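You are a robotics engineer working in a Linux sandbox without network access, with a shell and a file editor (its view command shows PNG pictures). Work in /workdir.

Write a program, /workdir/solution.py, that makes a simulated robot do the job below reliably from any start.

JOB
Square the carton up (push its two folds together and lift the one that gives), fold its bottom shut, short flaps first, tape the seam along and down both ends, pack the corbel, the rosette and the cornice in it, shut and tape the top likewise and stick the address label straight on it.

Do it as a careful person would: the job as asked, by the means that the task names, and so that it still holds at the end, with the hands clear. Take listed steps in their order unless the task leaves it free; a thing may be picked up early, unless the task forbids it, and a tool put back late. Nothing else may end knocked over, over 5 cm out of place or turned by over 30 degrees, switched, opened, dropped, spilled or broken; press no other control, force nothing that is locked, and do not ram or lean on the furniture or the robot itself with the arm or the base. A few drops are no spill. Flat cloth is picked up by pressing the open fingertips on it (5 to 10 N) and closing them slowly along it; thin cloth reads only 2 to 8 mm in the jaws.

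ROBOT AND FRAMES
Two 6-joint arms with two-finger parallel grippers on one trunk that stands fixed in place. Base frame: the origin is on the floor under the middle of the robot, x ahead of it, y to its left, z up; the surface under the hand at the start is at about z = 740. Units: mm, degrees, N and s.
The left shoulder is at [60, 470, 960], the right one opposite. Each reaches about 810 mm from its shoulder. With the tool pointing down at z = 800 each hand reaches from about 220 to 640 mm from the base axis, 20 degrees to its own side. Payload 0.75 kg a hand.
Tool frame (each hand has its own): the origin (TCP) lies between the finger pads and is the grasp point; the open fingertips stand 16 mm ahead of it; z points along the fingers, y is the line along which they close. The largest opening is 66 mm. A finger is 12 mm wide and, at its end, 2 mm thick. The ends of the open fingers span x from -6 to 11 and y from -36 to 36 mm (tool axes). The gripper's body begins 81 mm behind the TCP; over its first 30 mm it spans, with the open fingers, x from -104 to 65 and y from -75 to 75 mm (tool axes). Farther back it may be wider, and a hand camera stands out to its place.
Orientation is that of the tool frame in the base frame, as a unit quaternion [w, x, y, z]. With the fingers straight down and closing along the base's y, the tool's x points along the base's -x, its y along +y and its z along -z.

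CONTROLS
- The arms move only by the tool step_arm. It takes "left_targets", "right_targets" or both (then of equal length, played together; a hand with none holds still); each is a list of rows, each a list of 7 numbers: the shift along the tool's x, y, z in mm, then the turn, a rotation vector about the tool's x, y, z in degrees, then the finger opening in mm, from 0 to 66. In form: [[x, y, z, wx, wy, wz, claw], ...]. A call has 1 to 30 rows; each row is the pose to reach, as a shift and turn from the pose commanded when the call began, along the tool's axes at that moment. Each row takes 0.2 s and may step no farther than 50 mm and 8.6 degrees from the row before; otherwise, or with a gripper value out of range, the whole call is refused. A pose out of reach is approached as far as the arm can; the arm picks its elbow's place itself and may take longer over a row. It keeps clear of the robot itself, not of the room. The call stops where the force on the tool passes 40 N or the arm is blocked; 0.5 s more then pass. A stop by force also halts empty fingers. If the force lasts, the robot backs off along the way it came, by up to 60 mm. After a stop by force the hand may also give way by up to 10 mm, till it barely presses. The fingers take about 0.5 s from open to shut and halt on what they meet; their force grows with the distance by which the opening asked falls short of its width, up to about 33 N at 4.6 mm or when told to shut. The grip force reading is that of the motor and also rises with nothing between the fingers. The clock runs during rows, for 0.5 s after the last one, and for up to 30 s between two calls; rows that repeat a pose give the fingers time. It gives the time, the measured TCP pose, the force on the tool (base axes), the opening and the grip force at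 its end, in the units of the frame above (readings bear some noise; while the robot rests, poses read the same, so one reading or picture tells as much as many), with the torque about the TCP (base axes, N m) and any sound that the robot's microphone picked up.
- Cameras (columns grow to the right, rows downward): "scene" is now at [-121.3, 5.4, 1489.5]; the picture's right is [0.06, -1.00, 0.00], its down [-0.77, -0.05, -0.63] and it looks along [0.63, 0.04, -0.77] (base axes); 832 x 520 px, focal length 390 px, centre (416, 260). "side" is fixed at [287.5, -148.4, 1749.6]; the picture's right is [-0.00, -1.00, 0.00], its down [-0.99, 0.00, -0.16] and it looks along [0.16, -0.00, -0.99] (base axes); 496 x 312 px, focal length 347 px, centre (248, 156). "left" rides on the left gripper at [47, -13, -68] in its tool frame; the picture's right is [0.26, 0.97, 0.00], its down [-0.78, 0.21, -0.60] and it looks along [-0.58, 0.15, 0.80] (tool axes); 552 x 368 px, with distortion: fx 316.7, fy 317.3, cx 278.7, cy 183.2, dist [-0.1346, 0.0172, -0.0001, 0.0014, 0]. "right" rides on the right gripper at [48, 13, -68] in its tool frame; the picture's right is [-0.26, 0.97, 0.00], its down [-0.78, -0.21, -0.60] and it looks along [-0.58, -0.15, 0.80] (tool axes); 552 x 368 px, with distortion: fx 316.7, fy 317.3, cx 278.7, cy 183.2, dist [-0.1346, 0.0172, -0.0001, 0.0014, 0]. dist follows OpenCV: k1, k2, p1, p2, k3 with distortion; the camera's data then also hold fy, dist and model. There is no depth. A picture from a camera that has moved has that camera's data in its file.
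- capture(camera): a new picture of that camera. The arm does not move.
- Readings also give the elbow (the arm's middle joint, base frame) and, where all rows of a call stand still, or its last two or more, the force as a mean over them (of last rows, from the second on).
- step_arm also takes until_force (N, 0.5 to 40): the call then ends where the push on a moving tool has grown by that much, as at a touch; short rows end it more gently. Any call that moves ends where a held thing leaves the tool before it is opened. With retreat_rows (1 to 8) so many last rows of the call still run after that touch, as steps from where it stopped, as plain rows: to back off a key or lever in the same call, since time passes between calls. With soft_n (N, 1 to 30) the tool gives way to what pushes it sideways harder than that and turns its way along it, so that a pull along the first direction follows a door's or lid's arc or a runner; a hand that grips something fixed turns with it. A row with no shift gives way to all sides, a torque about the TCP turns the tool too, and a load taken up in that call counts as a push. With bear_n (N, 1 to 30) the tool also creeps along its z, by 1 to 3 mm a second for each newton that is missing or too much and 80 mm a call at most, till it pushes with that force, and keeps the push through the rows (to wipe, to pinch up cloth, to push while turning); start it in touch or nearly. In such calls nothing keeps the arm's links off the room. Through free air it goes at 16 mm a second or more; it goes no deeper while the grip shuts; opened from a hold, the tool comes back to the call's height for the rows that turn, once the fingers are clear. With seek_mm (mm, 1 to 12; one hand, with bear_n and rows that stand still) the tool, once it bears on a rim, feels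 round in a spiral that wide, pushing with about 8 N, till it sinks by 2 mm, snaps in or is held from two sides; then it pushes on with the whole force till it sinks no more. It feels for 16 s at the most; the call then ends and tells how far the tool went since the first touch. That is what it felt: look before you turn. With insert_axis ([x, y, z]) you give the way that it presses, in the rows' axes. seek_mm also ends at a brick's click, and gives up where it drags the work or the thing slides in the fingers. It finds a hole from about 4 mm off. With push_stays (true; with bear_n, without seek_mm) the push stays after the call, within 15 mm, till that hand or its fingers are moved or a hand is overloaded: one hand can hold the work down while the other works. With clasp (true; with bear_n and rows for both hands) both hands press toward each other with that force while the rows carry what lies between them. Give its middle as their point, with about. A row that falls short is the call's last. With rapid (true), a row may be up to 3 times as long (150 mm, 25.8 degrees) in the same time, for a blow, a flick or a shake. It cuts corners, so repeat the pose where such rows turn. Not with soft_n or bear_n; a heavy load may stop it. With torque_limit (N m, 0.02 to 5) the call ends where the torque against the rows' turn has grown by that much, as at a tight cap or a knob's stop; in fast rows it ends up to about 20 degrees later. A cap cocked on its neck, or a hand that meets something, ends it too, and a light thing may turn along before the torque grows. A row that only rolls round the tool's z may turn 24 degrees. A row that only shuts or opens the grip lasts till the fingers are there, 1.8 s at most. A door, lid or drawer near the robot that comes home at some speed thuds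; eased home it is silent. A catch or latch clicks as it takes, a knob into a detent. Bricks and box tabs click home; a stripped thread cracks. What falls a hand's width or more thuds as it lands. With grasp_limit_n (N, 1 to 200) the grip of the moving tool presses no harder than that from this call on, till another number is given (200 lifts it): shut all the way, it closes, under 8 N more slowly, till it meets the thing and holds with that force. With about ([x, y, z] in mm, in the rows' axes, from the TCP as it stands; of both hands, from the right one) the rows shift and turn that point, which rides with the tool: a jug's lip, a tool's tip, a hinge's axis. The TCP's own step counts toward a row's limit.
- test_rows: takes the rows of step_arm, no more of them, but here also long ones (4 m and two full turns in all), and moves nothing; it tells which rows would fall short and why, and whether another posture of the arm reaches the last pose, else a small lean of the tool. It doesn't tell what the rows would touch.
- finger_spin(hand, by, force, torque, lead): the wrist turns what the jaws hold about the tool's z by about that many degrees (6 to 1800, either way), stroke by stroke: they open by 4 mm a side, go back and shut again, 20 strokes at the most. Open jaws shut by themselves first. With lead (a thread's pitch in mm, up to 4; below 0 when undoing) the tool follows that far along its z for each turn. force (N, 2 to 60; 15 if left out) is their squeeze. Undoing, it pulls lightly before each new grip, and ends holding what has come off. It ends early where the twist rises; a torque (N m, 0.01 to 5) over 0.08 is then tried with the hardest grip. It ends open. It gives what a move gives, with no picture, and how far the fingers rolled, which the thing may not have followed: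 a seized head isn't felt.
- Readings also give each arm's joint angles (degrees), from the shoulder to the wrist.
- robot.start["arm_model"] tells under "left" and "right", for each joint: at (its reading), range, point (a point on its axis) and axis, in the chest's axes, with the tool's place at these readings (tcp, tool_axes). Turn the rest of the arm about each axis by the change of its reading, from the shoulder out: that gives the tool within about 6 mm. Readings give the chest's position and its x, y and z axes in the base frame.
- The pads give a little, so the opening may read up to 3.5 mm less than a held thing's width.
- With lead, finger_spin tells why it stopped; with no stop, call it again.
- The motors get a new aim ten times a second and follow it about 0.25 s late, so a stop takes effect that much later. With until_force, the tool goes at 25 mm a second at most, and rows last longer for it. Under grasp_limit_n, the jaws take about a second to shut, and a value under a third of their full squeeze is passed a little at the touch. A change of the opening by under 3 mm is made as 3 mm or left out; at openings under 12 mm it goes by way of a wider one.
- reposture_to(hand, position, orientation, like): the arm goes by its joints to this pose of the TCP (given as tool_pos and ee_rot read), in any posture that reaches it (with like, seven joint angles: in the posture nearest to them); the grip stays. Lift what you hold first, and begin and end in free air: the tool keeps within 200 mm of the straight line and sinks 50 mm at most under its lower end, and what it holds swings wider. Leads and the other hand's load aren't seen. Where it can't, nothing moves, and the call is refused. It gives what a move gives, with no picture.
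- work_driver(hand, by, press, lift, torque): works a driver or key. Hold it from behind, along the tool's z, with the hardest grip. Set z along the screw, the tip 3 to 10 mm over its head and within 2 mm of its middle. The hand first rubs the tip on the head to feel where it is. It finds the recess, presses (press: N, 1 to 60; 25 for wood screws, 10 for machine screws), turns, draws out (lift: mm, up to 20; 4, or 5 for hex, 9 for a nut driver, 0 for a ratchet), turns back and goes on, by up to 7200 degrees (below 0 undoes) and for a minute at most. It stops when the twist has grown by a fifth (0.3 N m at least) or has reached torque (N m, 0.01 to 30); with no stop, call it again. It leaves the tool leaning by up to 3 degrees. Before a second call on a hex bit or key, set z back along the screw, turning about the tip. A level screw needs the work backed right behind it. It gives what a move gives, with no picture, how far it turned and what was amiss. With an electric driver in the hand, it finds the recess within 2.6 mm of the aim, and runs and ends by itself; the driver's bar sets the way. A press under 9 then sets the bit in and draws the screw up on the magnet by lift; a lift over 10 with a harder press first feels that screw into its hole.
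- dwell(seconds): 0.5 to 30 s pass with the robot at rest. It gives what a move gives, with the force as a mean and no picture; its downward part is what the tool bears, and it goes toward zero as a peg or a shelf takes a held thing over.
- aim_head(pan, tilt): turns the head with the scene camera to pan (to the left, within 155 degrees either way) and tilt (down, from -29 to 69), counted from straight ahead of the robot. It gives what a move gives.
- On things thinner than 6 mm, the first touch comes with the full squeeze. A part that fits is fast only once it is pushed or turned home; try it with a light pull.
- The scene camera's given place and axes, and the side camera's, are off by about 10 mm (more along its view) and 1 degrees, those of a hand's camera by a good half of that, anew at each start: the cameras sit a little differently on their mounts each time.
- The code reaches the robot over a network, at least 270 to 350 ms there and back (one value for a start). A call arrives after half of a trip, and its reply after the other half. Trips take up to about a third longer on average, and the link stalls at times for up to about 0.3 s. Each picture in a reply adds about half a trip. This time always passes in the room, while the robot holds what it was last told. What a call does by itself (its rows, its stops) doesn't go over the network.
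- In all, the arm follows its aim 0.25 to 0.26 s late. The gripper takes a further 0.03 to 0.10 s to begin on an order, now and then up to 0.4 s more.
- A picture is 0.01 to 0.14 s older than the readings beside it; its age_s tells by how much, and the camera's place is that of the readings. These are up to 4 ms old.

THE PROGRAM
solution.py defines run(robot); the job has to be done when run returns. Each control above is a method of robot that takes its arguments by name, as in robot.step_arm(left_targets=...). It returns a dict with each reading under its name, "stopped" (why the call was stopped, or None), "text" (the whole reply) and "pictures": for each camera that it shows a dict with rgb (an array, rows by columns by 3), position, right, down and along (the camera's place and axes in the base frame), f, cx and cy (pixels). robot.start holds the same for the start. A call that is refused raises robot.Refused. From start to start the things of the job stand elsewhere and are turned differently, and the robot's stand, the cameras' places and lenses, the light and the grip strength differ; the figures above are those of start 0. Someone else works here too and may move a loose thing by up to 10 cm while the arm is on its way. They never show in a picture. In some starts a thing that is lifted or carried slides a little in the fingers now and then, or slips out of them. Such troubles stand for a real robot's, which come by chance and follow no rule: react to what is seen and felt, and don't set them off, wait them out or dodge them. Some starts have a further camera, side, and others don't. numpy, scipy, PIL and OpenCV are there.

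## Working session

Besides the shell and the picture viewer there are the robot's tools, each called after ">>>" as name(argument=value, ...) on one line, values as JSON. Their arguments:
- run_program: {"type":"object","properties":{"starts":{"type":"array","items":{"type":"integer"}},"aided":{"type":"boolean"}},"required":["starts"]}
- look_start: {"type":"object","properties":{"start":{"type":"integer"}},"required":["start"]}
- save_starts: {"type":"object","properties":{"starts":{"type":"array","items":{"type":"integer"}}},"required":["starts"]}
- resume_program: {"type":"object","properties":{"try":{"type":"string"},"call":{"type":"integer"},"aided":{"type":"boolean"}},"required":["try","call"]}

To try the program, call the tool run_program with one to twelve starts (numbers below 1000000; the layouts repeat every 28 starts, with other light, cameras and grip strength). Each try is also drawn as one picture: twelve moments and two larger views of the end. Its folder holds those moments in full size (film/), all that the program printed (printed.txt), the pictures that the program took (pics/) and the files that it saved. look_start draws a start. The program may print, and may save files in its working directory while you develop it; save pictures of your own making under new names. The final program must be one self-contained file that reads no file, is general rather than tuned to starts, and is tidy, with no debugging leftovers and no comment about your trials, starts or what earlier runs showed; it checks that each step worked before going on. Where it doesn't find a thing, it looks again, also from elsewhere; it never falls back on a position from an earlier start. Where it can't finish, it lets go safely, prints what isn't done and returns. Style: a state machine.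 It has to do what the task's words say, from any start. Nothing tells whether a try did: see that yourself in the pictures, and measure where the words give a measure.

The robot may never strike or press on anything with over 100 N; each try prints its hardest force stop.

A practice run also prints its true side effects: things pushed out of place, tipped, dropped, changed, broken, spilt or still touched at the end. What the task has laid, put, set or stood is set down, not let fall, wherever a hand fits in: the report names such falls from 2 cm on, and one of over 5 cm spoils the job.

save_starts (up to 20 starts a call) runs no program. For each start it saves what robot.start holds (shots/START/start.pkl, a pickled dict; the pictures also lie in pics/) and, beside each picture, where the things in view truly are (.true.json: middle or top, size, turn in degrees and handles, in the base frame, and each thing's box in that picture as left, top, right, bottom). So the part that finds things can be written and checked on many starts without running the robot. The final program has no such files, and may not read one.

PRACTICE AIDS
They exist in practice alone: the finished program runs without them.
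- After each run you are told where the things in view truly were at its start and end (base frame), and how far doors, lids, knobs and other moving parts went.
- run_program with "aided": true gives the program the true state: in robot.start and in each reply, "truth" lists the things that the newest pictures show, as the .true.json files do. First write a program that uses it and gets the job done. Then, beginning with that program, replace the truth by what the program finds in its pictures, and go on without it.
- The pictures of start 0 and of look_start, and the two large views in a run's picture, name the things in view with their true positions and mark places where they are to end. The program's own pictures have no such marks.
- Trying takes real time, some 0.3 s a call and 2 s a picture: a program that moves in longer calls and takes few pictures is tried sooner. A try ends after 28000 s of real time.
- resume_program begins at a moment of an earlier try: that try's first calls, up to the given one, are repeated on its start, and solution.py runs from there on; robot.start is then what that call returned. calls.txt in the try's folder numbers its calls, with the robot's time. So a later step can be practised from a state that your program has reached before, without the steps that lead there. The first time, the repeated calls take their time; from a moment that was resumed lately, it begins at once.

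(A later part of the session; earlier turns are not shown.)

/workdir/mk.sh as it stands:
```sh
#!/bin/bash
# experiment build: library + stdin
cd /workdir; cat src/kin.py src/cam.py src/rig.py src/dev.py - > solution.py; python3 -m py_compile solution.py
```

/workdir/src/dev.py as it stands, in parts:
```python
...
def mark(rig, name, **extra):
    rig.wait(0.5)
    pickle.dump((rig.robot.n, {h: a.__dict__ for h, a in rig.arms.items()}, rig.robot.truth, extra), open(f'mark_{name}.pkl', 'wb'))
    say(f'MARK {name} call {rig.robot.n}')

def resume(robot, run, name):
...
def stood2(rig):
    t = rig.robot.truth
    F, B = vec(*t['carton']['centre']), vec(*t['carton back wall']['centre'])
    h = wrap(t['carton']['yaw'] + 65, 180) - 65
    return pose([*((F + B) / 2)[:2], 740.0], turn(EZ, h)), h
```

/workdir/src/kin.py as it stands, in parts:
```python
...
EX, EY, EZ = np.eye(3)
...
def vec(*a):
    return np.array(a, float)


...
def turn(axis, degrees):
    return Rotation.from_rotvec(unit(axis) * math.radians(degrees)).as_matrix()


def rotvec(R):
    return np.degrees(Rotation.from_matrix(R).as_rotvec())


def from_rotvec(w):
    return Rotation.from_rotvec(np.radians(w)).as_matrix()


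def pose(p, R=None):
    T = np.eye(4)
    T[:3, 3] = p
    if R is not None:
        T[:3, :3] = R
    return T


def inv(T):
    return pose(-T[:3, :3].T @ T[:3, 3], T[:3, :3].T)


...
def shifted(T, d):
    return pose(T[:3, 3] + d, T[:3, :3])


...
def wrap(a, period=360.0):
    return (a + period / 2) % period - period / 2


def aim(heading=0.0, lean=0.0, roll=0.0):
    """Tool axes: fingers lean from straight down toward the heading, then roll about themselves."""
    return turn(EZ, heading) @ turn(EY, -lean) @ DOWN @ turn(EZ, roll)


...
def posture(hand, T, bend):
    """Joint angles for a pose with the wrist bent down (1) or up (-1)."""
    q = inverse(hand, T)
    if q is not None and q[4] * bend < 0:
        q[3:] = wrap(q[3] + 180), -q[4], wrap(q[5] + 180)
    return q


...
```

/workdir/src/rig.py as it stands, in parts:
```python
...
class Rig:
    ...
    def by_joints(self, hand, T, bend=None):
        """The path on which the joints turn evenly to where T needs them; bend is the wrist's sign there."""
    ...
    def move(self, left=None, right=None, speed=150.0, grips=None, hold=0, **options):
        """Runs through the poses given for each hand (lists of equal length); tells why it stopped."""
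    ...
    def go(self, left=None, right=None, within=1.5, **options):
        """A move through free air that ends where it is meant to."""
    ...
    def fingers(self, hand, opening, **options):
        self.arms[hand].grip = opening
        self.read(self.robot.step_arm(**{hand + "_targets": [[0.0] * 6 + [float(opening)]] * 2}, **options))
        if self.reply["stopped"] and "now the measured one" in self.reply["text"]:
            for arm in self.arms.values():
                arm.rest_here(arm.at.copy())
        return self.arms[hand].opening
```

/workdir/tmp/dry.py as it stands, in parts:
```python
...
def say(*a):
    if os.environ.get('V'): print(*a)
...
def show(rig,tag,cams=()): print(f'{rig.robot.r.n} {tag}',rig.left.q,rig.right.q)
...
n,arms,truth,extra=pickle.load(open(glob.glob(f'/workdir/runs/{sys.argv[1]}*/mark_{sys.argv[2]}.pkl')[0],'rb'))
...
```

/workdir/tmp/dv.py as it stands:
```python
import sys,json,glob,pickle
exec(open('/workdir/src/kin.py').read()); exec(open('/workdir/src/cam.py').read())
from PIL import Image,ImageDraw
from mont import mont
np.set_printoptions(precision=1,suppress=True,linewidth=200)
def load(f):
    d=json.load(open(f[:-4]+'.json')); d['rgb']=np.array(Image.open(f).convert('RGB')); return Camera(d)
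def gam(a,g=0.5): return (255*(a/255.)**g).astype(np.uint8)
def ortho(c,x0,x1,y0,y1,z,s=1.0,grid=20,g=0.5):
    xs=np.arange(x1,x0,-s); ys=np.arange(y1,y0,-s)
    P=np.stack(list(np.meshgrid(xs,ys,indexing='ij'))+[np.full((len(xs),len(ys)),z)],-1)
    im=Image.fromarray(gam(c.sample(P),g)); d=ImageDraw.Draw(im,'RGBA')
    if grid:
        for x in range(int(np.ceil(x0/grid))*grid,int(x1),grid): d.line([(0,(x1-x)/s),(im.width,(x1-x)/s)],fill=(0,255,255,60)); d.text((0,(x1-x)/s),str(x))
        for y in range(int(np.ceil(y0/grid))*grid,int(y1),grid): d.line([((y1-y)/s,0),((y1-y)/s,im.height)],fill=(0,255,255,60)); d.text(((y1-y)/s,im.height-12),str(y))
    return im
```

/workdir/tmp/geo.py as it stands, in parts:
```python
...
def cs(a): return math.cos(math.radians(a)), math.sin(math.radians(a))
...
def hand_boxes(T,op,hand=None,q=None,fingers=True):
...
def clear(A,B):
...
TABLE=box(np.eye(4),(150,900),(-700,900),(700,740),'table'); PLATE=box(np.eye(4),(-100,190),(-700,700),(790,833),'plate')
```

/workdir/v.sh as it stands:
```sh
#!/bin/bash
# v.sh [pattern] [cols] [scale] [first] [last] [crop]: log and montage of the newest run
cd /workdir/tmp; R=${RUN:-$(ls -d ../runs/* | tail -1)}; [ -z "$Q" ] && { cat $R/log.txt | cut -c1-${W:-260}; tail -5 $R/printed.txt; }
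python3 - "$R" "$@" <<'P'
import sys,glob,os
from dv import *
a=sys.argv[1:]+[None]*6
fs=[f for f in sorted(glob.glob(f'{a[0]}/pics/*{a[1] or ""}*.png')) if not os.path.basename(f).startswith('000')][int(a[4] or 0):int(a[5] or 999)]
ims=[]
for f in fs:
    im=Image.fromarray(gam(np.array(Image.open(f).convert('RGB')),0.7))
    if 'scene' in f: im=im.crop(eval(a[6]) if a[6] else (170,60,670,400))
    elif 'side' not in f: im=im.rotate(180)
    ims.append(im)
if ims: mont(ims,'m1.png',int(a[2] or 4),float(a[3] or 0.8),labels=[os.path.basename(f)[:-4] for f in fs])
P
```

View /workdir/tmp/m1.png

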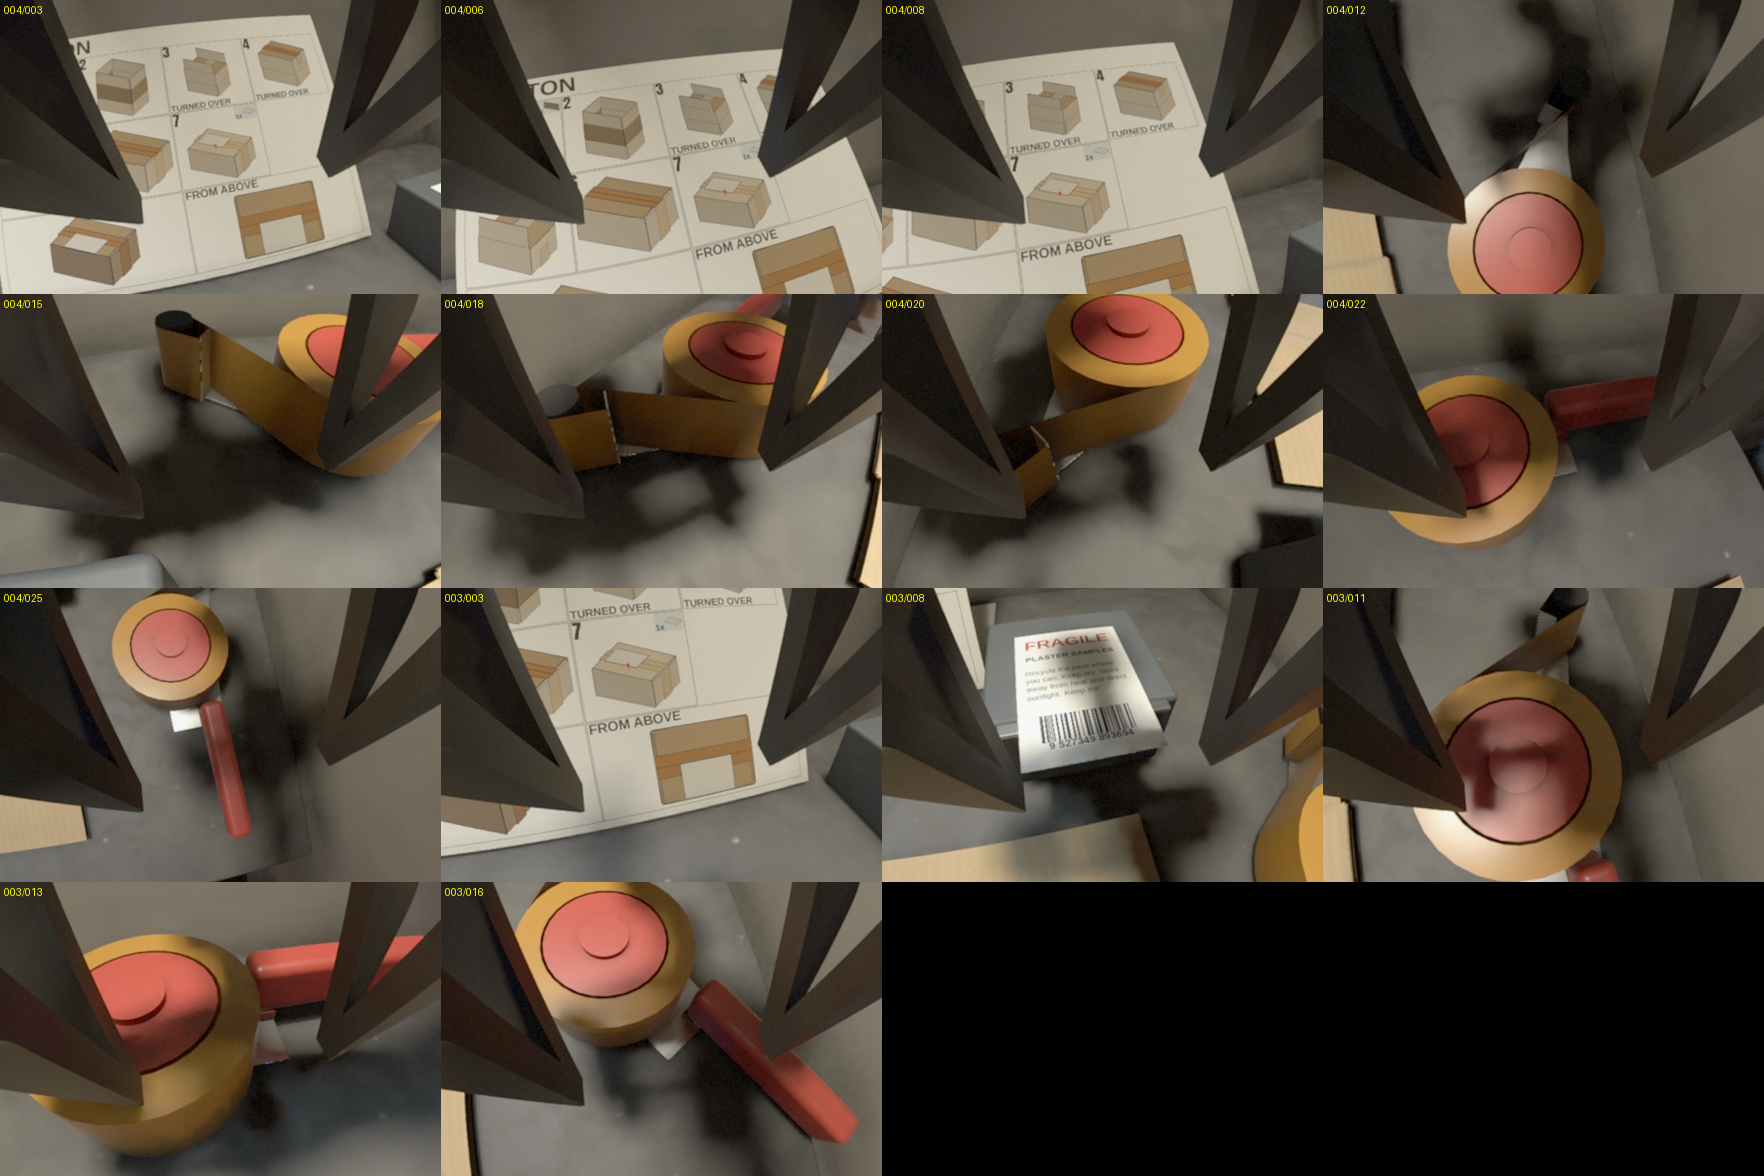

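```bash
cd /workdir/tmp && cat > g1.py <<'E'
from geo import *
h=-65;K=pose(vec(378,-85,740),turn(EZ,h))
def gunpose(s,z,psi,n=0):
    c,sn=cs(psi); a=vec(sn,0,-c); b=vec(c,0,sn)
    return K@pose(vec(s,n,z),np.c_[a,b,np.cross(a,b)])
for lam in (0,20,40):
  G=pose(vec(-192,35,-5),aim(0,lam,0))
  print('lam',lam)
  for Z in (172,99):
    for s,z,psi in ((121,Z-55,-20),(121,Z+13,-20),(0,Z+13,0),(-100,Z+13,20),(-121,Z,55),(-121,Z-55,55)):
        T=gunpose(s,z,psi)@G
        q=posture('right',T,1)
        print(Z,s,z,psi,T[:3,3],q,posture('right',T,-1)[3:] if q is not None else '', clear([b for b in hand_boxes(T,24,'right',q) if b[2]!='upper'],[PLATE,TABLE]) if q is not None else '')
E
python3 g1.py
```

```text
lam 0
172 121 117 -20 [ 475. -282. 1025.] [ 24.   1. 140. 179.  51.  21.] [  -1.  -51. -159.] (171, 'mount', 'plate')
172 121 185 -20 [ 475. -282. 1093.] [ 24.  -9. 134. 178.  35.  22.] [  -2.  -35. -158.] (219, 'mount', 'plate')
172 0 185 0 [ 397. -115. 1117.] [  60.   -2.  121. -125.   44.  -46.] [ 55. -44. 134.] (194, 'mount', 'plate')
172 -100 185 20 [ 326.   37. 1117.] [  79.   18.   93. -105.   56.  -84.] [ 75. -56.  96.] (179, 'mount', 'plate')
172 -121 172 55 [ 273.  151. 1051.] [  87.   44.   63.  -99.   63. -126.] [ 81. -63.  54.] (138, 'mount', 'plate')
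172 -121 117 55 [273. 151. 996.] [  87.   48.   66. -102.   64. -118.] [ 78. -64.  62.] (83, 'mount', 'plate')
99 121 44 -20 [ 475. -282.  952.] [ 24.  17. 141. 179.  68.  20.] [  -1.  -68. -160.] (107, 'mount', 'table')
99 121 112 -20 [ 475. -282. 1020.] [ 24.   2. 140. 179.  52.  21.] [  -1.  -52. -159.] (168, 'mount', 'plate')
99 0 112 0 [ 397. -115. 1044.] [  60.    7.  127. -135.   54.  -31.] [ 45. -54. 149.] (130, 'mount', 'plate')
99 -100 112 20 [ 326.   37. 1044.] [  79.   25.   98. -112.   60.  -71.] [ 68. -60. 109.] (107, 'mount', 'plate')
99 -121 99 55 [273. 151. 978.] [  87.   50.   66. -103.   65. -116.] [ 77. -65.  64.] (65, 'mount', 'plate')
99 -121 44 55 [273. 151. 923.] [  87.   56.   66. -106.   66. -110.] [ 74. -66.  70.] (10, 'mount', 'plate')
lam 20
172 121 117 -20 [ 475. -282. 1025.] [ 19.  -6. 132. 142.  21.  53.] [ -38.  -21. -127.] (194, 'mount', 'plate')
172 121 185 -20 [ 475. -282. 1093.] [ 19. -13. 124.  99.  13.  98.] [-81. -13. -82.] (247, 'mount', 'plate')
172 0 185 0 [ 397. -115. 1117.] [ 59.  -5. 110. -77.  33. -93.] [103. -33.  87.] (234, 'mount', 'plate')
172 -100 185 20 [ 326.   37. 1117.] [  79.   20.   77.  -73.   60. -113.] [107. -60.  67.] (217, 'mount', 'plate')
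172 -121 172 55 [ 273.  151. 1051.] None  
172 -121 117 55 [273. 151. 996.] [  88.   62.   30.  -79.   79. -146.] [101. -79.  34.] (105, 'rail', 'plate')
99 121 44 -20 [ 475. -282.  952.] [ 19.   5. 137. 158.  35.  35.] [ -22.  -35. -145.] (144, 'mount', 'table')
99 121 112 -20 [ 475. -282. 1020.] [ 19.  -6. 133. 144.  21.  51.] [ -36.  -21. -129.] (190, 'mount', 'plate')
99 0 112 0 [ 397. -115. 1044.] [ 59.   0. 119. -99.  32. -66.] [ 81. -32. 114.] (167, 'mount', 'plate')
99 -100 112 20 [ 326.   37. 1044.] [ 79.  24.  86. -80.  57. -99.] [100. -57.  81.] (144, 'mount', 'plate')
99 -121 99 55 [273. 151. 978.] [  88.   63.   33.  -79.   79. -143.] [101. -79.  37.] (87, 'rail', 'plate')
99 -121 44 55 [273. 151. 923.] [  88.   67.   35.  -81.   78. -137.] [ 99. -78.  43.] (32, 'rail', 'plate')
lam 40
172 121 117 -20 [ 475. -282. 1025.] [ 16.  -5. 119.  51.  26. 141.] [-129.  -26.  -39.] (235, 'mount', 'plate')
172 121 185 -20 [ 475. -282. 1093.] [ 16.  -9. 109.  36.  35. 159.] [-144.  -35.  -21.] (288, 'mount', 'plate')
172 0 185 0 [ 397. -115. 1117.] [  56.   -1.   94.  -33.   46. -135.] [147. -46.  45.] (276, 'mount', 'plate')
172 -100 185 20 [ 326.   37. 1117.] [  77.   29.   52.  -49.   78. -136.] [131. -78.  44.] (261, 'mount', 'plate')
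172 -121 172 55 [ 273.  151. 1051.] None  
172 -121 117 55 [273. 151. 996.] None  
99 121 44 -20 [ 475. -282.  952.] [ 16.   2. 126.  85.  20. 105.] [-95. -20. -75.] (182, 'mount', 'plate')
99 121 112 -20 [ 475. -282. 1020.] [ 16.  -5. 119.  53.  25. 139.] [-127.  -25.  -41.] (231, 'mount', 'plate')
99 0 112 0 [ 397. -115. 1044.] [  56.    1.  106.  -43.   35. -122.] [137. -35.  58.] (206, 'mount', 'plate')
99 -100 112 20 [ 326.   37. 1044.] [  77.   29.   67.  -52.   69. -124.] [128. -69.  56.] (188, 'mount', 'plate')
99 -121 99 55 [273. 151. 978.] None  
99 -121 44 55 [273. 151. 923.] None  
```

```bash
cd /workdir && cat > tmp/run.py <<'E'
def run(robot):
    rig,x=resume(robot,'033','shut'); L,R=rig.left,rig.right
    K,h=stood2(rig); say(K[:3,3],h)
    def gun(): t=rig.robot.truth['red tape gun']; say('  gun',t['centre'],t['yaw'],t['tilt'],t['handles'],t['foot_top_z'],'now' if t['n']==rig.robot.n else 'old','| tcp',R.at[:3,3],R.at[:3,0],R.force,R.moment.round(2).tolist(),R.opening)
    t=rig.robot.truth['red tape gun']; Gw=pose(t['centre'],turn(EZ,t['yaw']))@pose(vec(140.5,-49.5,0))
    G=pose(vec(-192,32,-5),aim(180,0,0))
    T=Gw@G
    rig.go(right=rig.by_joints('right',shifted(T,vec(0,0,110))),grips={'right':56}); show(rig,'above',('right','scene')); gun()
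    rig.go(right=T,speed=80); show(rig,'at',('right','scene')); gun()
    rig.fingers('right',0); show(rig,'gripped',('right','scene')); gun()
    R.load=3.0
    rig.go(right=shifted(T,vec(0,0,60)),speed=60); show(rig,'lifted',('right','scene')); gun()
    rig.go(right=shifted(T,vec(0,0,220)),speed=120); show(rig,'high',('scene',)); gun()
    mark(rig,'lifted',K=K,h=h,G=G)
    def gp(s,z,psi,n=0):
        c,sn=cs(psi); a=vec(sn,0,-c); b=vec(c,0,sn)
        return K@pose(vec(s,n,z),np.c_[a,b,np.cross(a,b)])@G
    rig.go(right=rig.by_joints('right',gp(170,200,-25),-1)); show(rig,'ready',('right','left','scene')); gun()
    rig.go(right=gp(150,117,-25)); show(rig,'before',('right','left','scene')); gun()
    say(R.give)
    mark(rig,'before',K=K,h=h,G=G)
E
./mk.sh < tmp/run.py && python3 tmp/dry.py 033 shut
```

```text
2 above [ 58.2  25.7  85.1   5.7  37.9 -10.9] [-11.7   8.1 117.6  -0.   54.3 166.3]
3 at [ 58.2  25.7  85.1   5.7  37.9 -10.9] [-11.7  23.6 121.8  -0.   34.5 166.3]
4 gripped [ 58.2  25.7  85.1   5.7  37.9 -10.9] [-11.7  23.6 121.8  -0.   34.5 166.3]
5 lifted [ 58.2  25.7  85.1   5.7  37.9 -10.9] [-11.7  14.5 120.5  -0.   45.1 166.3]
6 high [ 58.2  25.7  85.1   5.7  37.9 -10.9] [-11.7  -0.9 105.8  -0.   75.1 166.3]
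  call 9: right q5 [  3.3  -6.5 124.  -15.   -2.5  82.8]
  call 10: right q5 [  3.3  -6.5 124.  -15.   -7.5  82.8]
10 ready [ 58.2  25.7  85.1   5.7  37.9 -10.9] [ 10.4  -9.2 132.7 -22.1 -35.5  43.3]
11 before [ 58.2  25.7  85.1   5.7  37.9 -10.9] [ 14.7   3.1 139.6 -10.4 -53.2  31.3]
time 33
```

>>> resume_program(try="runs/033_start15", call=194, aided=true)

```text
start 15: the program ran to its end; ended at 368 s after 37 calls; force stops 0; side effects: sample carton back bottom is still touched; sample carton front bottom is still touched; carton taper is still touched; picture: runs/034_start15/film.png
truly, at the start (base frame, mm): corbel middle [631.0, -51.0, 765.0], turned -94.0 degrees; carton inside top [398.0, -140.0, 818.0], turned -90.0 degrees; rosette middle [560.0, 111.0, 751.0], turned -10.0 degrees; cornice middle [644.0, -221.0, 757.0], turned -154.0 degrees; address label middle [635.0, -365.0, 815.0], turned -90.0 degrees; mould stock middle [485.0, 760.0, 811.0], turned -90.0 degrees; mould slipper middle [405.0, 560.0, 800.0], turned -90.0 degrees; zinc cornice profile middle [485.0, 820.0, 794.0], turned -90.0 degrees; carton back bottom flap middle [354.0, -290.0, 751.0], turned to 0.0 degrees (shut 90.0, open 0.0); carton back wall middle [440.0, -290.0, 751.0], turned to 178.0 degrees (shut 90.0, open 0.0); packing piece middle [420.0, 880.0, 805.0], turned -90.0 degrees; carton back top flap middle [526.0, -290.0, 751.0], turned to 0.0 degrees (shut 90.0, open 0.0); red tape gun middle [449.0, -521.0, 769.0], turned 2.0 degrees; carton front bottom flap middle [354.0, -140.0, 742.0], turned to 0.0 degrees (shut 90.0, open 0.0); red pillar middle [455.0, 360.0, 784.0], turned -90.0 degrees; carton left bottom flap middle [358.0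, -110.0, 748.0], turned to 0.0 degrees (shut 90.0, open 0.0)
truly, at the end (base frame, mm): carton middle [460.0, -63.0, 864.0], turned 113.0 degrees; corbel middle [631.0, -51.0, 765.0], turned -94.0 degrees; carton inside top [389.0, -93.0, 906.0], turned 113.0 degrees; rosette middle [560.0, 111.0, 751.0], turned -10.0 degrees; cornice middle [644.0, -221.0, 757.0], turned -154.0 degrees; address label middle [635.0, -365.0, 815.0], turned -90.0 degrees; carton right bottom flap middle [360.0, -27.0, 904.0], turned to 96.1 degrees (shut 90.0, open 0.0); carton right wall middle [347.0, 8.0, 864.0], turned to 87.4 degrees (shut 90.0, open 0.0); carton back bottom flap middle [351.0, -102.0, 912.0], turned to 90.5 degrees (shut 90.0, open 0.0); red tape gun middle [522.0, -307.0, 969.0], turned 45.0 degrees; carton front bottom flap middle [425.0, -78.0, 912.0], turned to 90.4 degrees (shut 90.0, open 0.0); carton back wall middle [316.0, -117.0, 864.0], turned to 92.6 degrees (shut 90.0, open 0.0); carton left bottom flap middle [416.0, -153.0, 907.0], turned to 91.8 degrees (shut 90.0, open 0.0); carton right top flap middle [347.0, 8.0, 781.0], turned to -0.0 degrees (shut 90.0, open 0.0); carton back top flap middle [316.0, -117.0, 778.0], turned to -0.5 degrees (shut 90.0, open 0.0); carton front top flap middle [459.0, -64.0, 778.0], turned to 2.4 degrees (shut 90.0, open 0.0)
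truly, parts that move: carton back bottom flap turns from 90 (shut) to 0 (open) degrees: 0 at the start, -2.7 to 90.5 on the way, 90.5 at the end; carton back wall turns from 90 (shut) to 0 (open) degrees: 178 at the start, 89 to 178 on the way, 92.6 at the end; carton back top flap turns from 90 (shut) to 0 (open) degrees: 0 at the start, -0.5 to 3.6 on the way, -0.5 at the end; carton front bottom flap turns from 90 (shut) to 0 (open) degrees: 0 at the start, -3.5 to 90.4 on the way, 90.4 at the end; carton left bottom flap turns from 90 (shut) to 0 (open) degrees: 0 at the start, 0 to 162.9 on the way, 91.8 at the end; carton right bottom flap turns from 90 (shut) to 0 (open) degrees: -0 at the start, -0 to 160 on the way, 96.1 at the end; carton right wall turns from 90 (shut) to 0 (open) degrees: 82.3 at the start, 82 to 91 on the way, 87.4 at the end; carton left wall turns from 90 (shut) to 0 (open) degrees: 82.3 at the start, 82 to 91 on the way, 87.4 at the end
```

```bash
cd /workdir && ./v.sh "" 4 0.8 0 40 "(330,60,830,420)"
```

```text
[387. -89. 740.] -67.0
#200 above: c[460, -63, 864] y113.0 t90 L=87? B=93 R=87 b[92 96 90 90 ] t[0? -0 2 -0 ]  | l e[ 1  3 -1] F[-4  7 26] r e[-1 -1  0] F[ 9 -1 -4]
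  gun [449.0, -521.0, 769.0] 2.0 0 [[356.0, -542.0, 769.0]] [740.0, 798.0] now | tcp [ 396.9 -541.   873.7] [ 1.  0. -0.] [ 8.7 -1.4 -4. ] [-0.02, -0.27, -0.05] 56.2
#205 at: c[460, -63, 864] y113.0 t90 L=87? B=93 R=87 b[92 96 90 90 ] t[0? -0 2 -0 ]  | l e[ 1  3 -1] F[-4  6 26] r e[ 0  1 -1] F[-2  0 -5]
  gun [449.0, -521.0, 769.0] 2.0 0 [[356.0, -542.0, 769.0]] [740.0, 798.0] now | tcp [ 398.4 -539.4  763. ] [ 1.  0. -0.] [-2.1 -0.3 -5. ] [0.0, -0.31, -0.05] 56.2
#208 gripped: c[460, -63, 864] y113.0 t90 L=87? B=93 R=87 b[92 96 90 90 ] t[0? -0 2 -0 ]  | l e[ 1  3 -1] F[-4  8 26] r e[1 0 0] F[1 0 0]
  gun [449.0, -521.0, 769.0] 2.0 0 [[356.0, -542.0, 769.0]] [740.0, 798.0] now | tcp [ 399.3 -540.4  763.6] [ 1.  0. -0.] [1.4 0.1 0.3] [-0.05, -0.03, 0.02] 21.6
#214 lifted: c[460, -63, 864] y113.0 t90 L=87? B=93 R=87 b[92 96 90 90 ] t[0? -0 2 -0 ]  | l e[ 1  3 -1] F[-4  5 24] r e[2 0 1] F[-5  1  2]
  gun [452.0, -523.0, 814.0] 1.0 19 [[364.0, -541.0, 845.0]] [735.0, 893.0] now | tcp [ 400.3 -540.7  825.4] [1. 0. 0.] [-5.   1.1  1.7] [-0.11, 0.25, 0.06] 21.6
#218 high: c[460, -63, 864] y113.0 t90 L=87? B=93 R=87 b[92 96 90 90 ] t[0? -0 2 -0 ]  | l e[ 1  3 -1] F[-4  6 25] r e[1 0 1] F[-9  2 -8]
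  gun [444.0, -523.0, 949.0] 0.0 48 [[382.0, -541.0, 1020.0]] [814.0, 1084.0] now | tcp [ 399.1 -540.2  984.7] [ 1.  0. -0.] [-9.2  1.7 -7.6] [-0.05, 0.02, 0.02] 21.6
MARK lifted call 219
    221 right hand out of reach, approached as far as the arm can: row 19 (row 19: the arm can't take that pose from this posture; short by 15.0 mm and 4.0 degrees)
#224 ready: c[460, -63, 864] y113.0 t90 L=87? B=93 R=87 b[92 96 90 90 ] t[0? -0 2 -0 ]  | l e[1 3 0] F[-3  6 24] r e[0 0 0] F[ 6  0 -7]
  gun [542.0, -407.0, 993.0] 51.0 86 [[500.0, -461.0, 1060.0]] [853.0, 1133.0] now | tcp [ 528.4 -446.1 1037.2] [-0.2  0.9 -0.3] [ 6.   0.  -6.6] [-0.29, 0.39, -0.02] 21.6
#230 before: c[460, -63, 864] y113.0 t90 L=87? B=93 R=87 b[92 96 90 90 ] t[0? -0 2 -0 ]  | l e[1 2 0] F[-4  7 24] r e[ 1 -1 -1] F[  7   1 -11]
  gun [523.0, -306.0, 969.0] 45.0 133 [[463.0, -345.0, 1032.0]] [831.0, 1107.0] now | tcp [ 494.  -327.5 1016.3] [-0.2  0.4 -0.9] [  7.2   1.  -11.1] [-0.11, 0.03, 0.09] 21.6
[[ 0.   0.1  0.   0.6]
 [ 1.9  0.6  0.5 -0.7]
 [ 1.   0.2  0.9 -0.2]
 [ 1.8  0.2 -0.1  0.6]
 [ 1.8  0.2  0.2  0.2]
 [ 0.   0.3  0.  -0.2]]
MARK before call 231
```

View /workdir/tmp/m1.png

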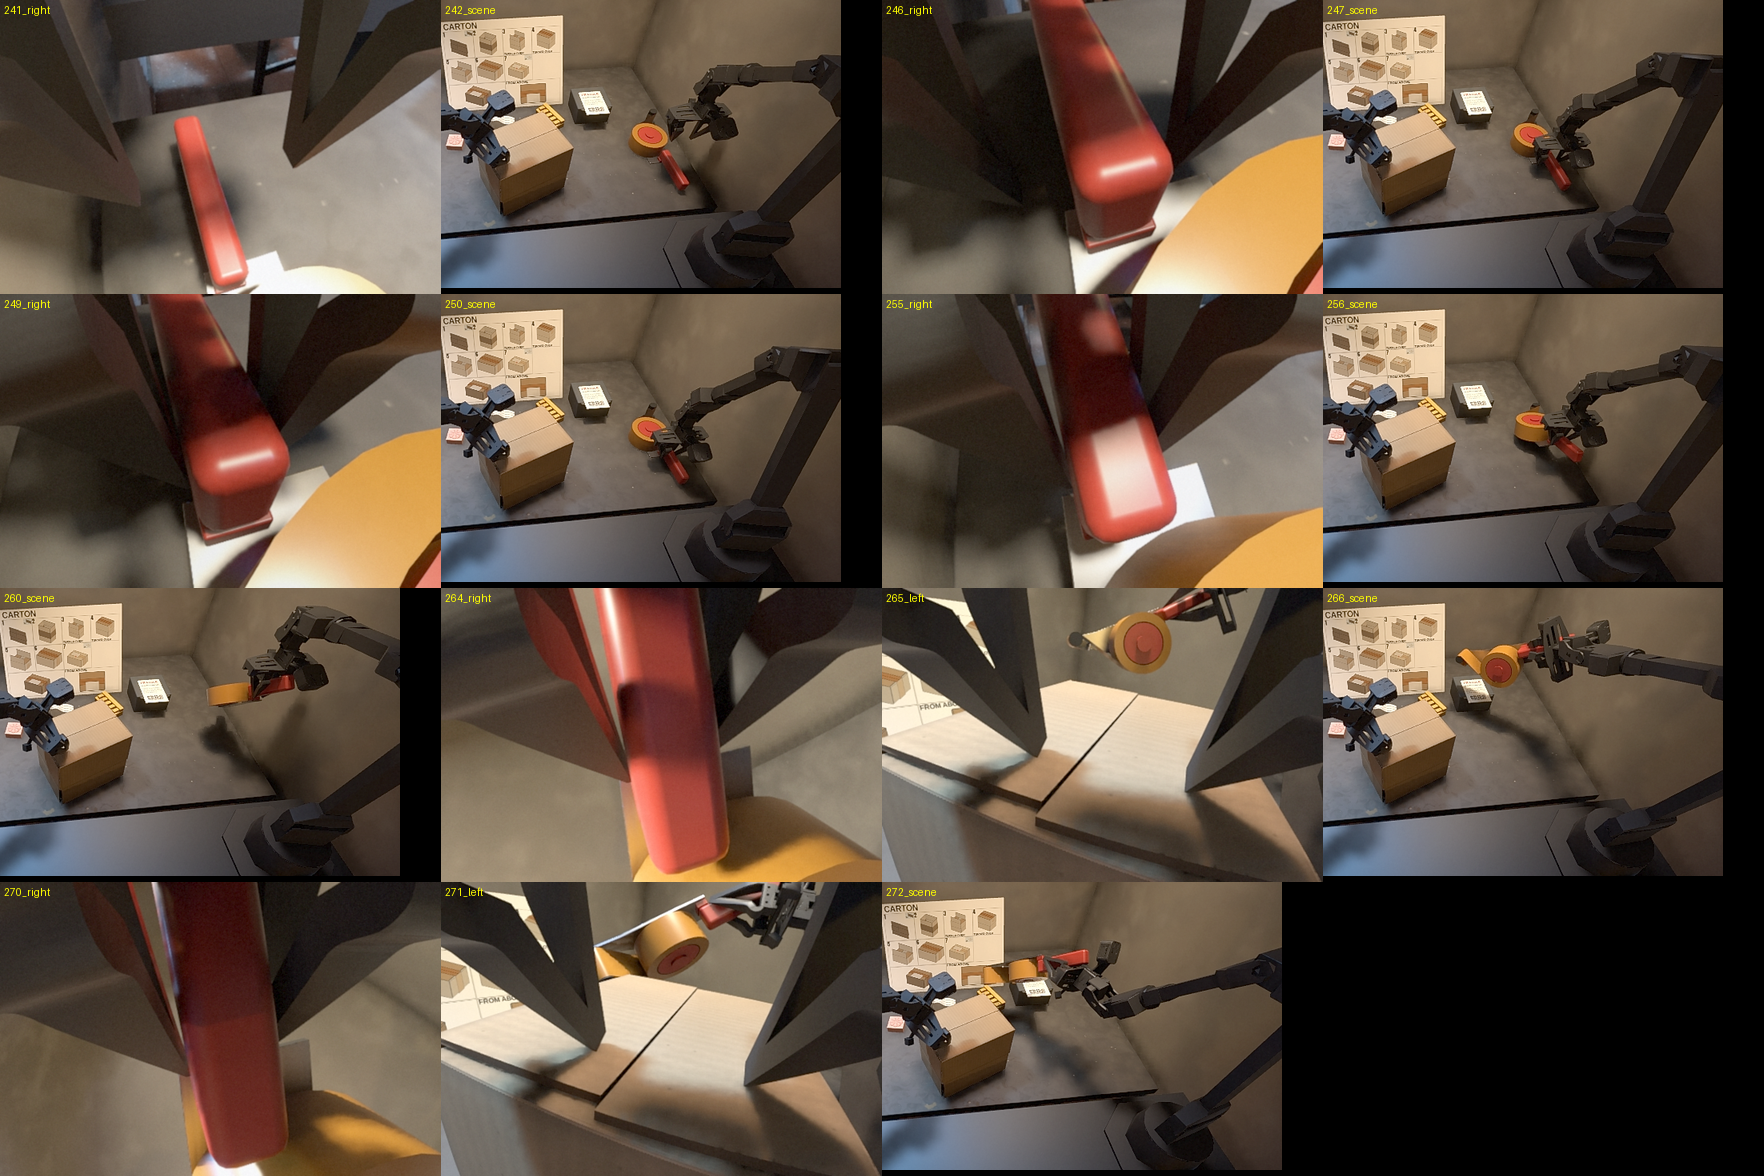

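```bash
cd /workdir
cat >> src/dev.py <<'E'
def gun_true(rig, guess):
    """Roller frame of the gun from the truth."""
    from scipy.optimize import least_squares
    t = rig.robot.truth['red tape gun']; c = vec(*t['centre']); d = vec(*t['handles'][0]) - c
    def res(w):
        Rm = guess[:3, :3] @ from_rotvec(w); a = Rm[:, 0]
        return np.r_[Rm @ vec(-93.7, -17.7, 0) - d, 2 * (math.degrees(math.acos(np.clip(Rm[2, 2], -1, 1))) - t['tilt']),
                     2 * math.hypot(a[0], a[1]) * wrap(math.degrees(math.atan2(a[1], a[0])) - t['yaw']) * (abs(a[2]) < 0.9), 0.01 * w]
    r = least_squares(res, np.zeros(3)); Rm = guess[:3, :3] @ from_rotvec(r.x)
    return pose(c, Rm) @ pose(vec(140.5, -49.5, 0)), np.abs(r.fun).max()
E
cat > tmp/run.py <<'E'
def run(robot):
    rig,x=resume(robot,'034','before'); L,R=rig.left,rig.right
    K,h=x['K'],x['h']; Z=175
    G=[pose(vec(-192,32,0),turn(EY,-48)@aim(180,0,0))]
    def gun(take=False):
        Gw,e=gun_true(rig,R.at@inv(G[0])); g=inv(Gw)@R.at; k=inv(K)@Gw
        say('   roller',k[:3,3],'psi',round(math.degrees(math.atan2(k[0,0],-k[2,0]))),'axis',k[:3,2].round(2).tolist(),'G',g[:3,3],rotvec(G[0][:3,:3].T@g[:3,:3]),'fit',round(e,1),'op',R.opening,'F',K[:3,:3].T@R.force,'M',(K[:3,:3].T@R.moment).round(2).tolist())
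        if take: G[0]=g
    def kv(*a): return K[:3,:3]@vec(*a)
    def gp(s,z,psi,n=0):
        c,sn=cs(psi); a=vec(sn,0,-c); b=vec(c,0,sn)
        return K@pose(vec(s,n,z),np.c_[a,b,np.cross(a,b)])@G[0]
    gun(True)
    rig.go(right=rig.by_joints('right',gp(190,150,-20),1)); show(rig,'ready',('left','scene')); gun(True)
    rig.go(right=gp(140,Z-55,-20)); show(rig,'before',('left','scene')); gun(True)
    mark(rig,'before',K=K,h=h,G=G[0],Z=Z)
    R.push=kv(-4,0,0); rig.move(right=gp(121,Z-55,-20),speed=30,hold=2); show(rig,'touch',('left','scene')); gun()
    rig.move(right=gp(121,Z-25,-20),speed=40); show(rig,'up1',('left','scene')); gun()
    rig.move(right=gp(121,Z,-20),speed=40); show(rig,'up2',('left','scene')); gun()
    R.push=kv(-4,0,-3); rig.move(right=gp(117,Z+9,-20),speed=40)
    R.push=kv(-2,0,-6); rig.move(right=[gp(108,Z+13,-15),gp(80,Z+13,-10)],speed=40); show(rig,'top1',('left','scene')); gun()
    rig.move(right=[gp(30,Z+13,-10)],speed=40); show(rig,'top2',('left','scene')); gun()
    say(list(rig.robot.truth)); say(rig.reply['text'][-600:])
    mark(rig,'half',K=K,h=h,G=G[0],Z=Z)
E
./mk.sh < tmp/run.py && V=1 python3 tmp/dry.py 034 before | cut -c1-200 | head -24
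```

```text
   roller [166.3 141.7 165.2] psi -27 axis [-0.29, -0.67, -0.68] G [-196.7   36.   -11.8] [ 1.9 -0.1  0.5] fit 0.7 op 21.6 F [  1.8   7.3 -10.4] M [-0.12, -0.08, 0.1]
  call 1: right q5 [  9.    0.7 119.9  14.4  -2.5  -0.1]
1 ready [ 58.1  25.8  85.    6.1  37.6 -11.3] [  4.   -1.5 102.5  36.1  46.7 -27.6]
   roller [166.3 141.7 165.2] psi -27 axis [-0.29, -0.67, -0.68] G [-228.1   44.   -56.1] [ 3.9 47.8 -5.2] fit 0.7 op 0.0 F [0. 0. 0.] M [0.0, 0.0, 0.0]
TROUBLE the right hand cannot reach [ 540. -306. 1059.] [15] {'left': array([ 58.4,  26. ,  84.6,   5.7,  37.7, -10.1]), 'right': array([ 13. ,  35.2,  38.8,  14.6, 108.4,  -7.1])}
time 5
```

```bash
cd /workdir && sed -i "s/resume(robot,'034','before')/resume(robot,'034','lifted')/; s/if take: G\[0\]=g/if take and not hasattr(robot,'told'): G[0]=g/" tmp/run.py && ./mk.sh < tmp/run.py && python3 tmp/dry.py 034 lifted | cut -c1-200 | head -24
```

```text
2 ready [ 58.1  25.8  85.1   5.8  37.6 -11.1] [  3.2  -3.2 105.6  39.4  47.1 -31.5]
3 before [ 58.1  25.8  85.1   5.8  37.6 -11.1] [ 11.6  -4.2 112.6  38.9  37.3 -27.9]
5 touch [ 58.1  25.8  85.1   5.8  37.6 -11.1] [ 15.   -4.8 113.3  36.6  35.3 -23.7]
6 up1 [ 58.1  25.8  85.1   5.8  37.6 -11.1] [ 15.   -6.3 109.   32.4  40.1 -18.4]
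7 up2 [ 58.1  25.8  85.1   5.8  37.6 -11.1] [ 15.   -7.1 105.1  29.7  44.2 -14.7]
9 top1 [ 58.1  25.8  85.1   5.8  37.6 -11.1] [32.4 -7.4 98.9  1.5 45.6 12.6]
10 top2 [ 58.1  25.8  85.1   5.8  37.6 -11.1] [40.9 -5.2 96.5 -6.6 46.2 24.5]
time 24
```

>>> resume_program(try="runs/034_start15", call=219, aided=true)

```text
start 15: the program ran to its end; ended at 386 s after 29 calls; force stops 0; side effects: sample carton back bottom is still touched; sample carton front bottom is still touched; carton taper is still touched; picture: runs/035_start15/film.png
truly, at the start (base frame, mm): corbel middle [631.0, -51.0, 765.0], turned -94.0 degrees; carton inside top [398.0, -140.0, 818.0], turned -90.0 degrees; rosette middle [560.0, 111.0, 751.0], turned -10.0 degrees; cornice middle [644.0, -221.0, 757.0], turned -154.0 degrees; address label middle [635.0, -365.0, 815.0], turned -90.0 degrees; mould stock middle [485.0, 760.0, 811.0], turned -90.0 degrees; mould slipper middle [405.0, 560.0, 800.0], turned -90.0 degrees; zinc cornice profile middle [485.0, 820.0, 794.0], turned -90.0 degrees; carton back bottom flap middle [354.0, -290.0, 751.0], turned to 0.0 degrees (shut 90.0, open 0.0); carton back wall middle [440.0, -290.0, 751.0], turned to 178.0 degrees (shut 90.0, open 0.0); packing piece middle [420.0, 880.0, 805.0], turned -90.0 degrees; carton back top flap middle [526.0, -290.0, 751.0], turned to 0.0 degrees (shut 90.0, open 0.0); red tape gun middle [449.0, -521.0, 769.0], turned 2.0 degrees; carton front bottom flap middle [354.0, -140.0, 742.0], turned to 0.0 degrees (shut 90.0, open 0.0); red pillar middle [455.0, 360.0, 784.0], turned -90.0 degrees; carton left bottom flap middle [358.0, -110.0, 748.0], turned to 0.0 degrees (shut 90.0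, open 0.0)
truly, at the end (base frame, mm): carton middle [460.0, -63.0, 864.0], turned 113.0 degrees; corbel middle [631.0, -51.0, 765.0], turned -94.0 degrees; carton inside top [390.0, -93.0, 906.0], turned 113.0 degrees; rosette middle [560.0, 111.0, 751.0], turned -10.0 degrees; cornice middle [644.0, -221.0, 757.0], turned -154.0 degrees; address label middle [635.0, -365.0, 815.0], turned -90.0 degrees; carton right bottom flap middle [360.0, -27.0, 904.0], turned to 96.1 degrees (shut 90.0, open 0.0); carton right wall middle [347.0, 8.0, 864.0], turned to 87.4 degrees (shut 90.0, open 0.0); carton back bottom flap middle [351.0, -102.0, 912.0], turned to 90.5 degrees (shut 90.0, open 0.0); red tape gun middle [435.0, -230.0, 1045.0], turned -98.0 degrees; carton front bottom flap middle [425.0, -78.0, 912.0], turned to 90.4 degrees (shut 90.0, open 0.0); carton back wall middle [316.0, -117.0, 864.0], turned to 92.6 degrees (shut 90.0, open 0.0); carton left bottom flap middle [416.0, -153.0, 907.0], turned to 91.8 degrees (shut 90.0, open 0.0); carton right top flap middle [347.0, 8.0, 781.0], turned to -0.0 degrees (shut 90.0, open 0.0); carton back top flap middle [316.0, -117.0, 778.0], turned to -0.6 degrees (shut 90.0, open 0.0); brass wing nut middle [370.0, 228.0, 750.0], turned -90.0 degrees
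truly, parts that move: carton back bottom flap turns from 90 (shut) to 0 (open) degrees: 0 at the start, 0 to 90.5 on the way, 90.5 at the end; carton back wall turns from 90 (shut) to 0 (open) degrees: 178 at the start, 92.6 to 178 on the way, 92.6 at the end; carton back top flap turns from 90 (shut) to 0 (open) degrees: 0 at the start, -0.6 to 0 on the way, -0.6 at the end; carton front bottom flap turns from 90 (shut) to 0 (open) degrees: 0 at the start, 0 to 90.4 on the way, 90.4 at the end; carton left bottom flap turns from 90 (shut) to 0 (open) degrees: 0 at the start, 0 to 91.8 on the way, 91.8 at the end; carton right bottom flap turns from 90 (shut) to 0 (open) degrees: 96.4 at the start, 96.1 to 96.4 on the way, 96.1 at the end; carton right wall turns from 90 (shut) to 0 (open) degrees: 87.4 at the start, 87.4 to 87.4 on the way, 87.4 at the end; carton right top flap turns from 90 (shut) to 0 (open) degrees: -0 at the start, -0 to -0 on the way, -0 at the end
```

```bash
cd /workdir && W=400 ./v.sh "" 4 0.8 0 40 "(300,40,700,360)"
```

```text
   roller [505.2 -45.7 109.3] psi 19 axis [0.19, 0.72, 0.67] G [-196.4   33.4  -11.4] [ 3.8 -0.2  2.3] fit 0.6 op 21.6 F [-3.2 -6.8 -6.8] M [-0.05, -0.03, 0.0]
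#226 ready: c[460, -63, 864] y113.0 t90 L=87 B=93 R=87 b[92 96 90 90 ] t[0? -0 2? -0 ]  | l e[ 1  2 -1] F[-3  6 25] r e[-1  1  0] F[ 0  0 -1]
   roller [185.3  -9.6 145.6] psi -20 axis [-0.02, -1.0, -0.0] G [-197.8   31.9  -11.6] [-0.5  0.5 -1.4] fit 0.0 op 21.6 F [ 0.3  0.1 -0.7] M [0.17, -0.05, -0.11]
#230 before: c[460, -63, 864] y113.0 t90 L=87 B=93 R=87 b[92 96 90 90 ] t[0? -0 2? -0 ]  | l e[ 1  2 -1] F[-4  7 24] r e[1 0 1] F[10  3 -5]
   roller [134.2  -7.7 118.4] psi -21 axis [-0.0, -1.0, -0.02] G [-197.    33.4  -11.8] [ 0.6  0.7 -0.3] fit 0.8 op 21.6 F [ 1.2 10.  -5.1] M [0.17, -0.09, -0.07]
MARK before call 231
#234 touch: c[460, -63, 864] y113.0 t90 L=87 B=93 R=87 b[92 96 90 90 ] t[0? -0 2? -0 ]  | l e[ 1  2 -1] F[-4  8 24] r e[0 1 2] F[12 -2 -4]
   roller [123.6  -5.3 114.9] psi -18 axis [-0.02, -1.0, -0.02] G [-196.7   32.5  -10.9] [-2.3  1.1 -1.9] fit 0.5 op 21.6 F [ 6.8  9.8 -3.9] M [-0.17, -0.46, 0.17]
#237 up1: c[460, -63, 864] y113.0 t90 L=87 B=93 R=87 b[92 96 90 90 ] t[0? -0 2? -0 ]  | l e[ 1  2 -1] F[-3  8 25] r e[-2  1  1] F[ 7 -3 -8]
   roller [122.6  -8.2 143.8] psi -18 axis [-0.02, -1.0, -0.02] G [-196.8   32.9  -11.4] [-2.5  1.4 -1.8] fit 0.4 op 21.6 F [ 5.5  5.2 -8.2] M [-0.03, -0.53, 0.1]
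#240 up2: c[460, -63, 864] y113.0 t90 L=87 B=93 R=87 b[92 96 90 90 ] t[0? -0 2? -0 ]  | l e[ 1  2 -1] F[-5  8 25] r e[-2  1  1] F[  4  -2 -10]
   roller [122.5  -8.1 169.9] psi -18 axis [-0.02, -1.0, -0.02] G [-195.9   33.3  -11.7] [-2.3  1.4 -1.7] fit 0.5 op 21.6 F [ 4.   3.  -9.7] M [0.24, -0.61, -0.1]
#244 top1: c[460, -63, 864] y113.0 t90 L=87 B=93 R=87 b[92 96 90 90 ] t[0? -0 2? -0 ]  | l e[ 1  2 -1] F[-3  7 24] r e[  4 -14 -14] F[ -5 -10  -8]
   roller [124.3 -18.5 160.9] psi 0 axis [0.05, -1.0, 0.02] G [-197.2   34.6  -11.1] [-3.7  0.6  5.1] fit 0.2 op 23.1 F [ 7.4 -8.8 -7.5] M [0.17, -0.88, 0.11]
#247 top2: c[460, -63, 864] y113.0 t90 L=87 B=93 R=87 b[92 96 90 90 ] t[0? -0 2? -1 ]  | l e[ 1  2 -1] F[-4  8 25] r e[ 12 -24 -15] F[ -2 -14  -9]
   roller [122.4 -39.4 160.1] psi 9 axis [0.27, -0.95, 0.14] G [-197.6   33.2  -12. ] [ 0.8 -6.4 16.8] fit 0.1 op 26.3 F [12.5 -7.2 -9.1] M [0.4, -1.45, 0.34]
['carton', 'corbel', 'carton inside', 'rosette', 'cornice', 'address label', 'carton left bottom flap', 'carton right wall', 'carton back bottom flap', 'carton front bottom flap', 'carton right top flap', 'carton right bottom flap', 'carton back wall', 'brass wing nut', 'carton left wall', 'carton back top flap', 'cheek block', 'label feeder', 'red tape gun', 'carton front top flap', 'green pillar
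, 0.0, 84.9, 5.9, 37.6, -11.2]
left_elbow: [156.9, 313.0, 1204.0]
right_tool_pos: [435.8, -200.0, 1096.6]
right_ee_rot: [0.334, -0.202, 0.915, 0.103]
right_ft_force: [-1.8, -14.3, -9.1]
right_moment: [-1.18, -0.93, 0.34]
right_opening: 26.3
right_grasp_force: 33.4
right_joint angles: [38.1, -4.9, 0.0, 98.0, -7.8, 46.7, 16.5]
right_elbow: [86.0, -449.1, 1264.0]
right joints allow a turn about the tool's z of: [150.0, -200.0]
chest position: [-0.3, -0.2, 959.9]
chest axes: [[1.0, 0.0, 0.0003], [0.0, 1.0, 0.0], [-0.0003, 0.0, 1.0]]
head pan, tilt: [-5.1, 50.1]
stops so far: 1, the hardest at 40 N
MARK half call 248
```

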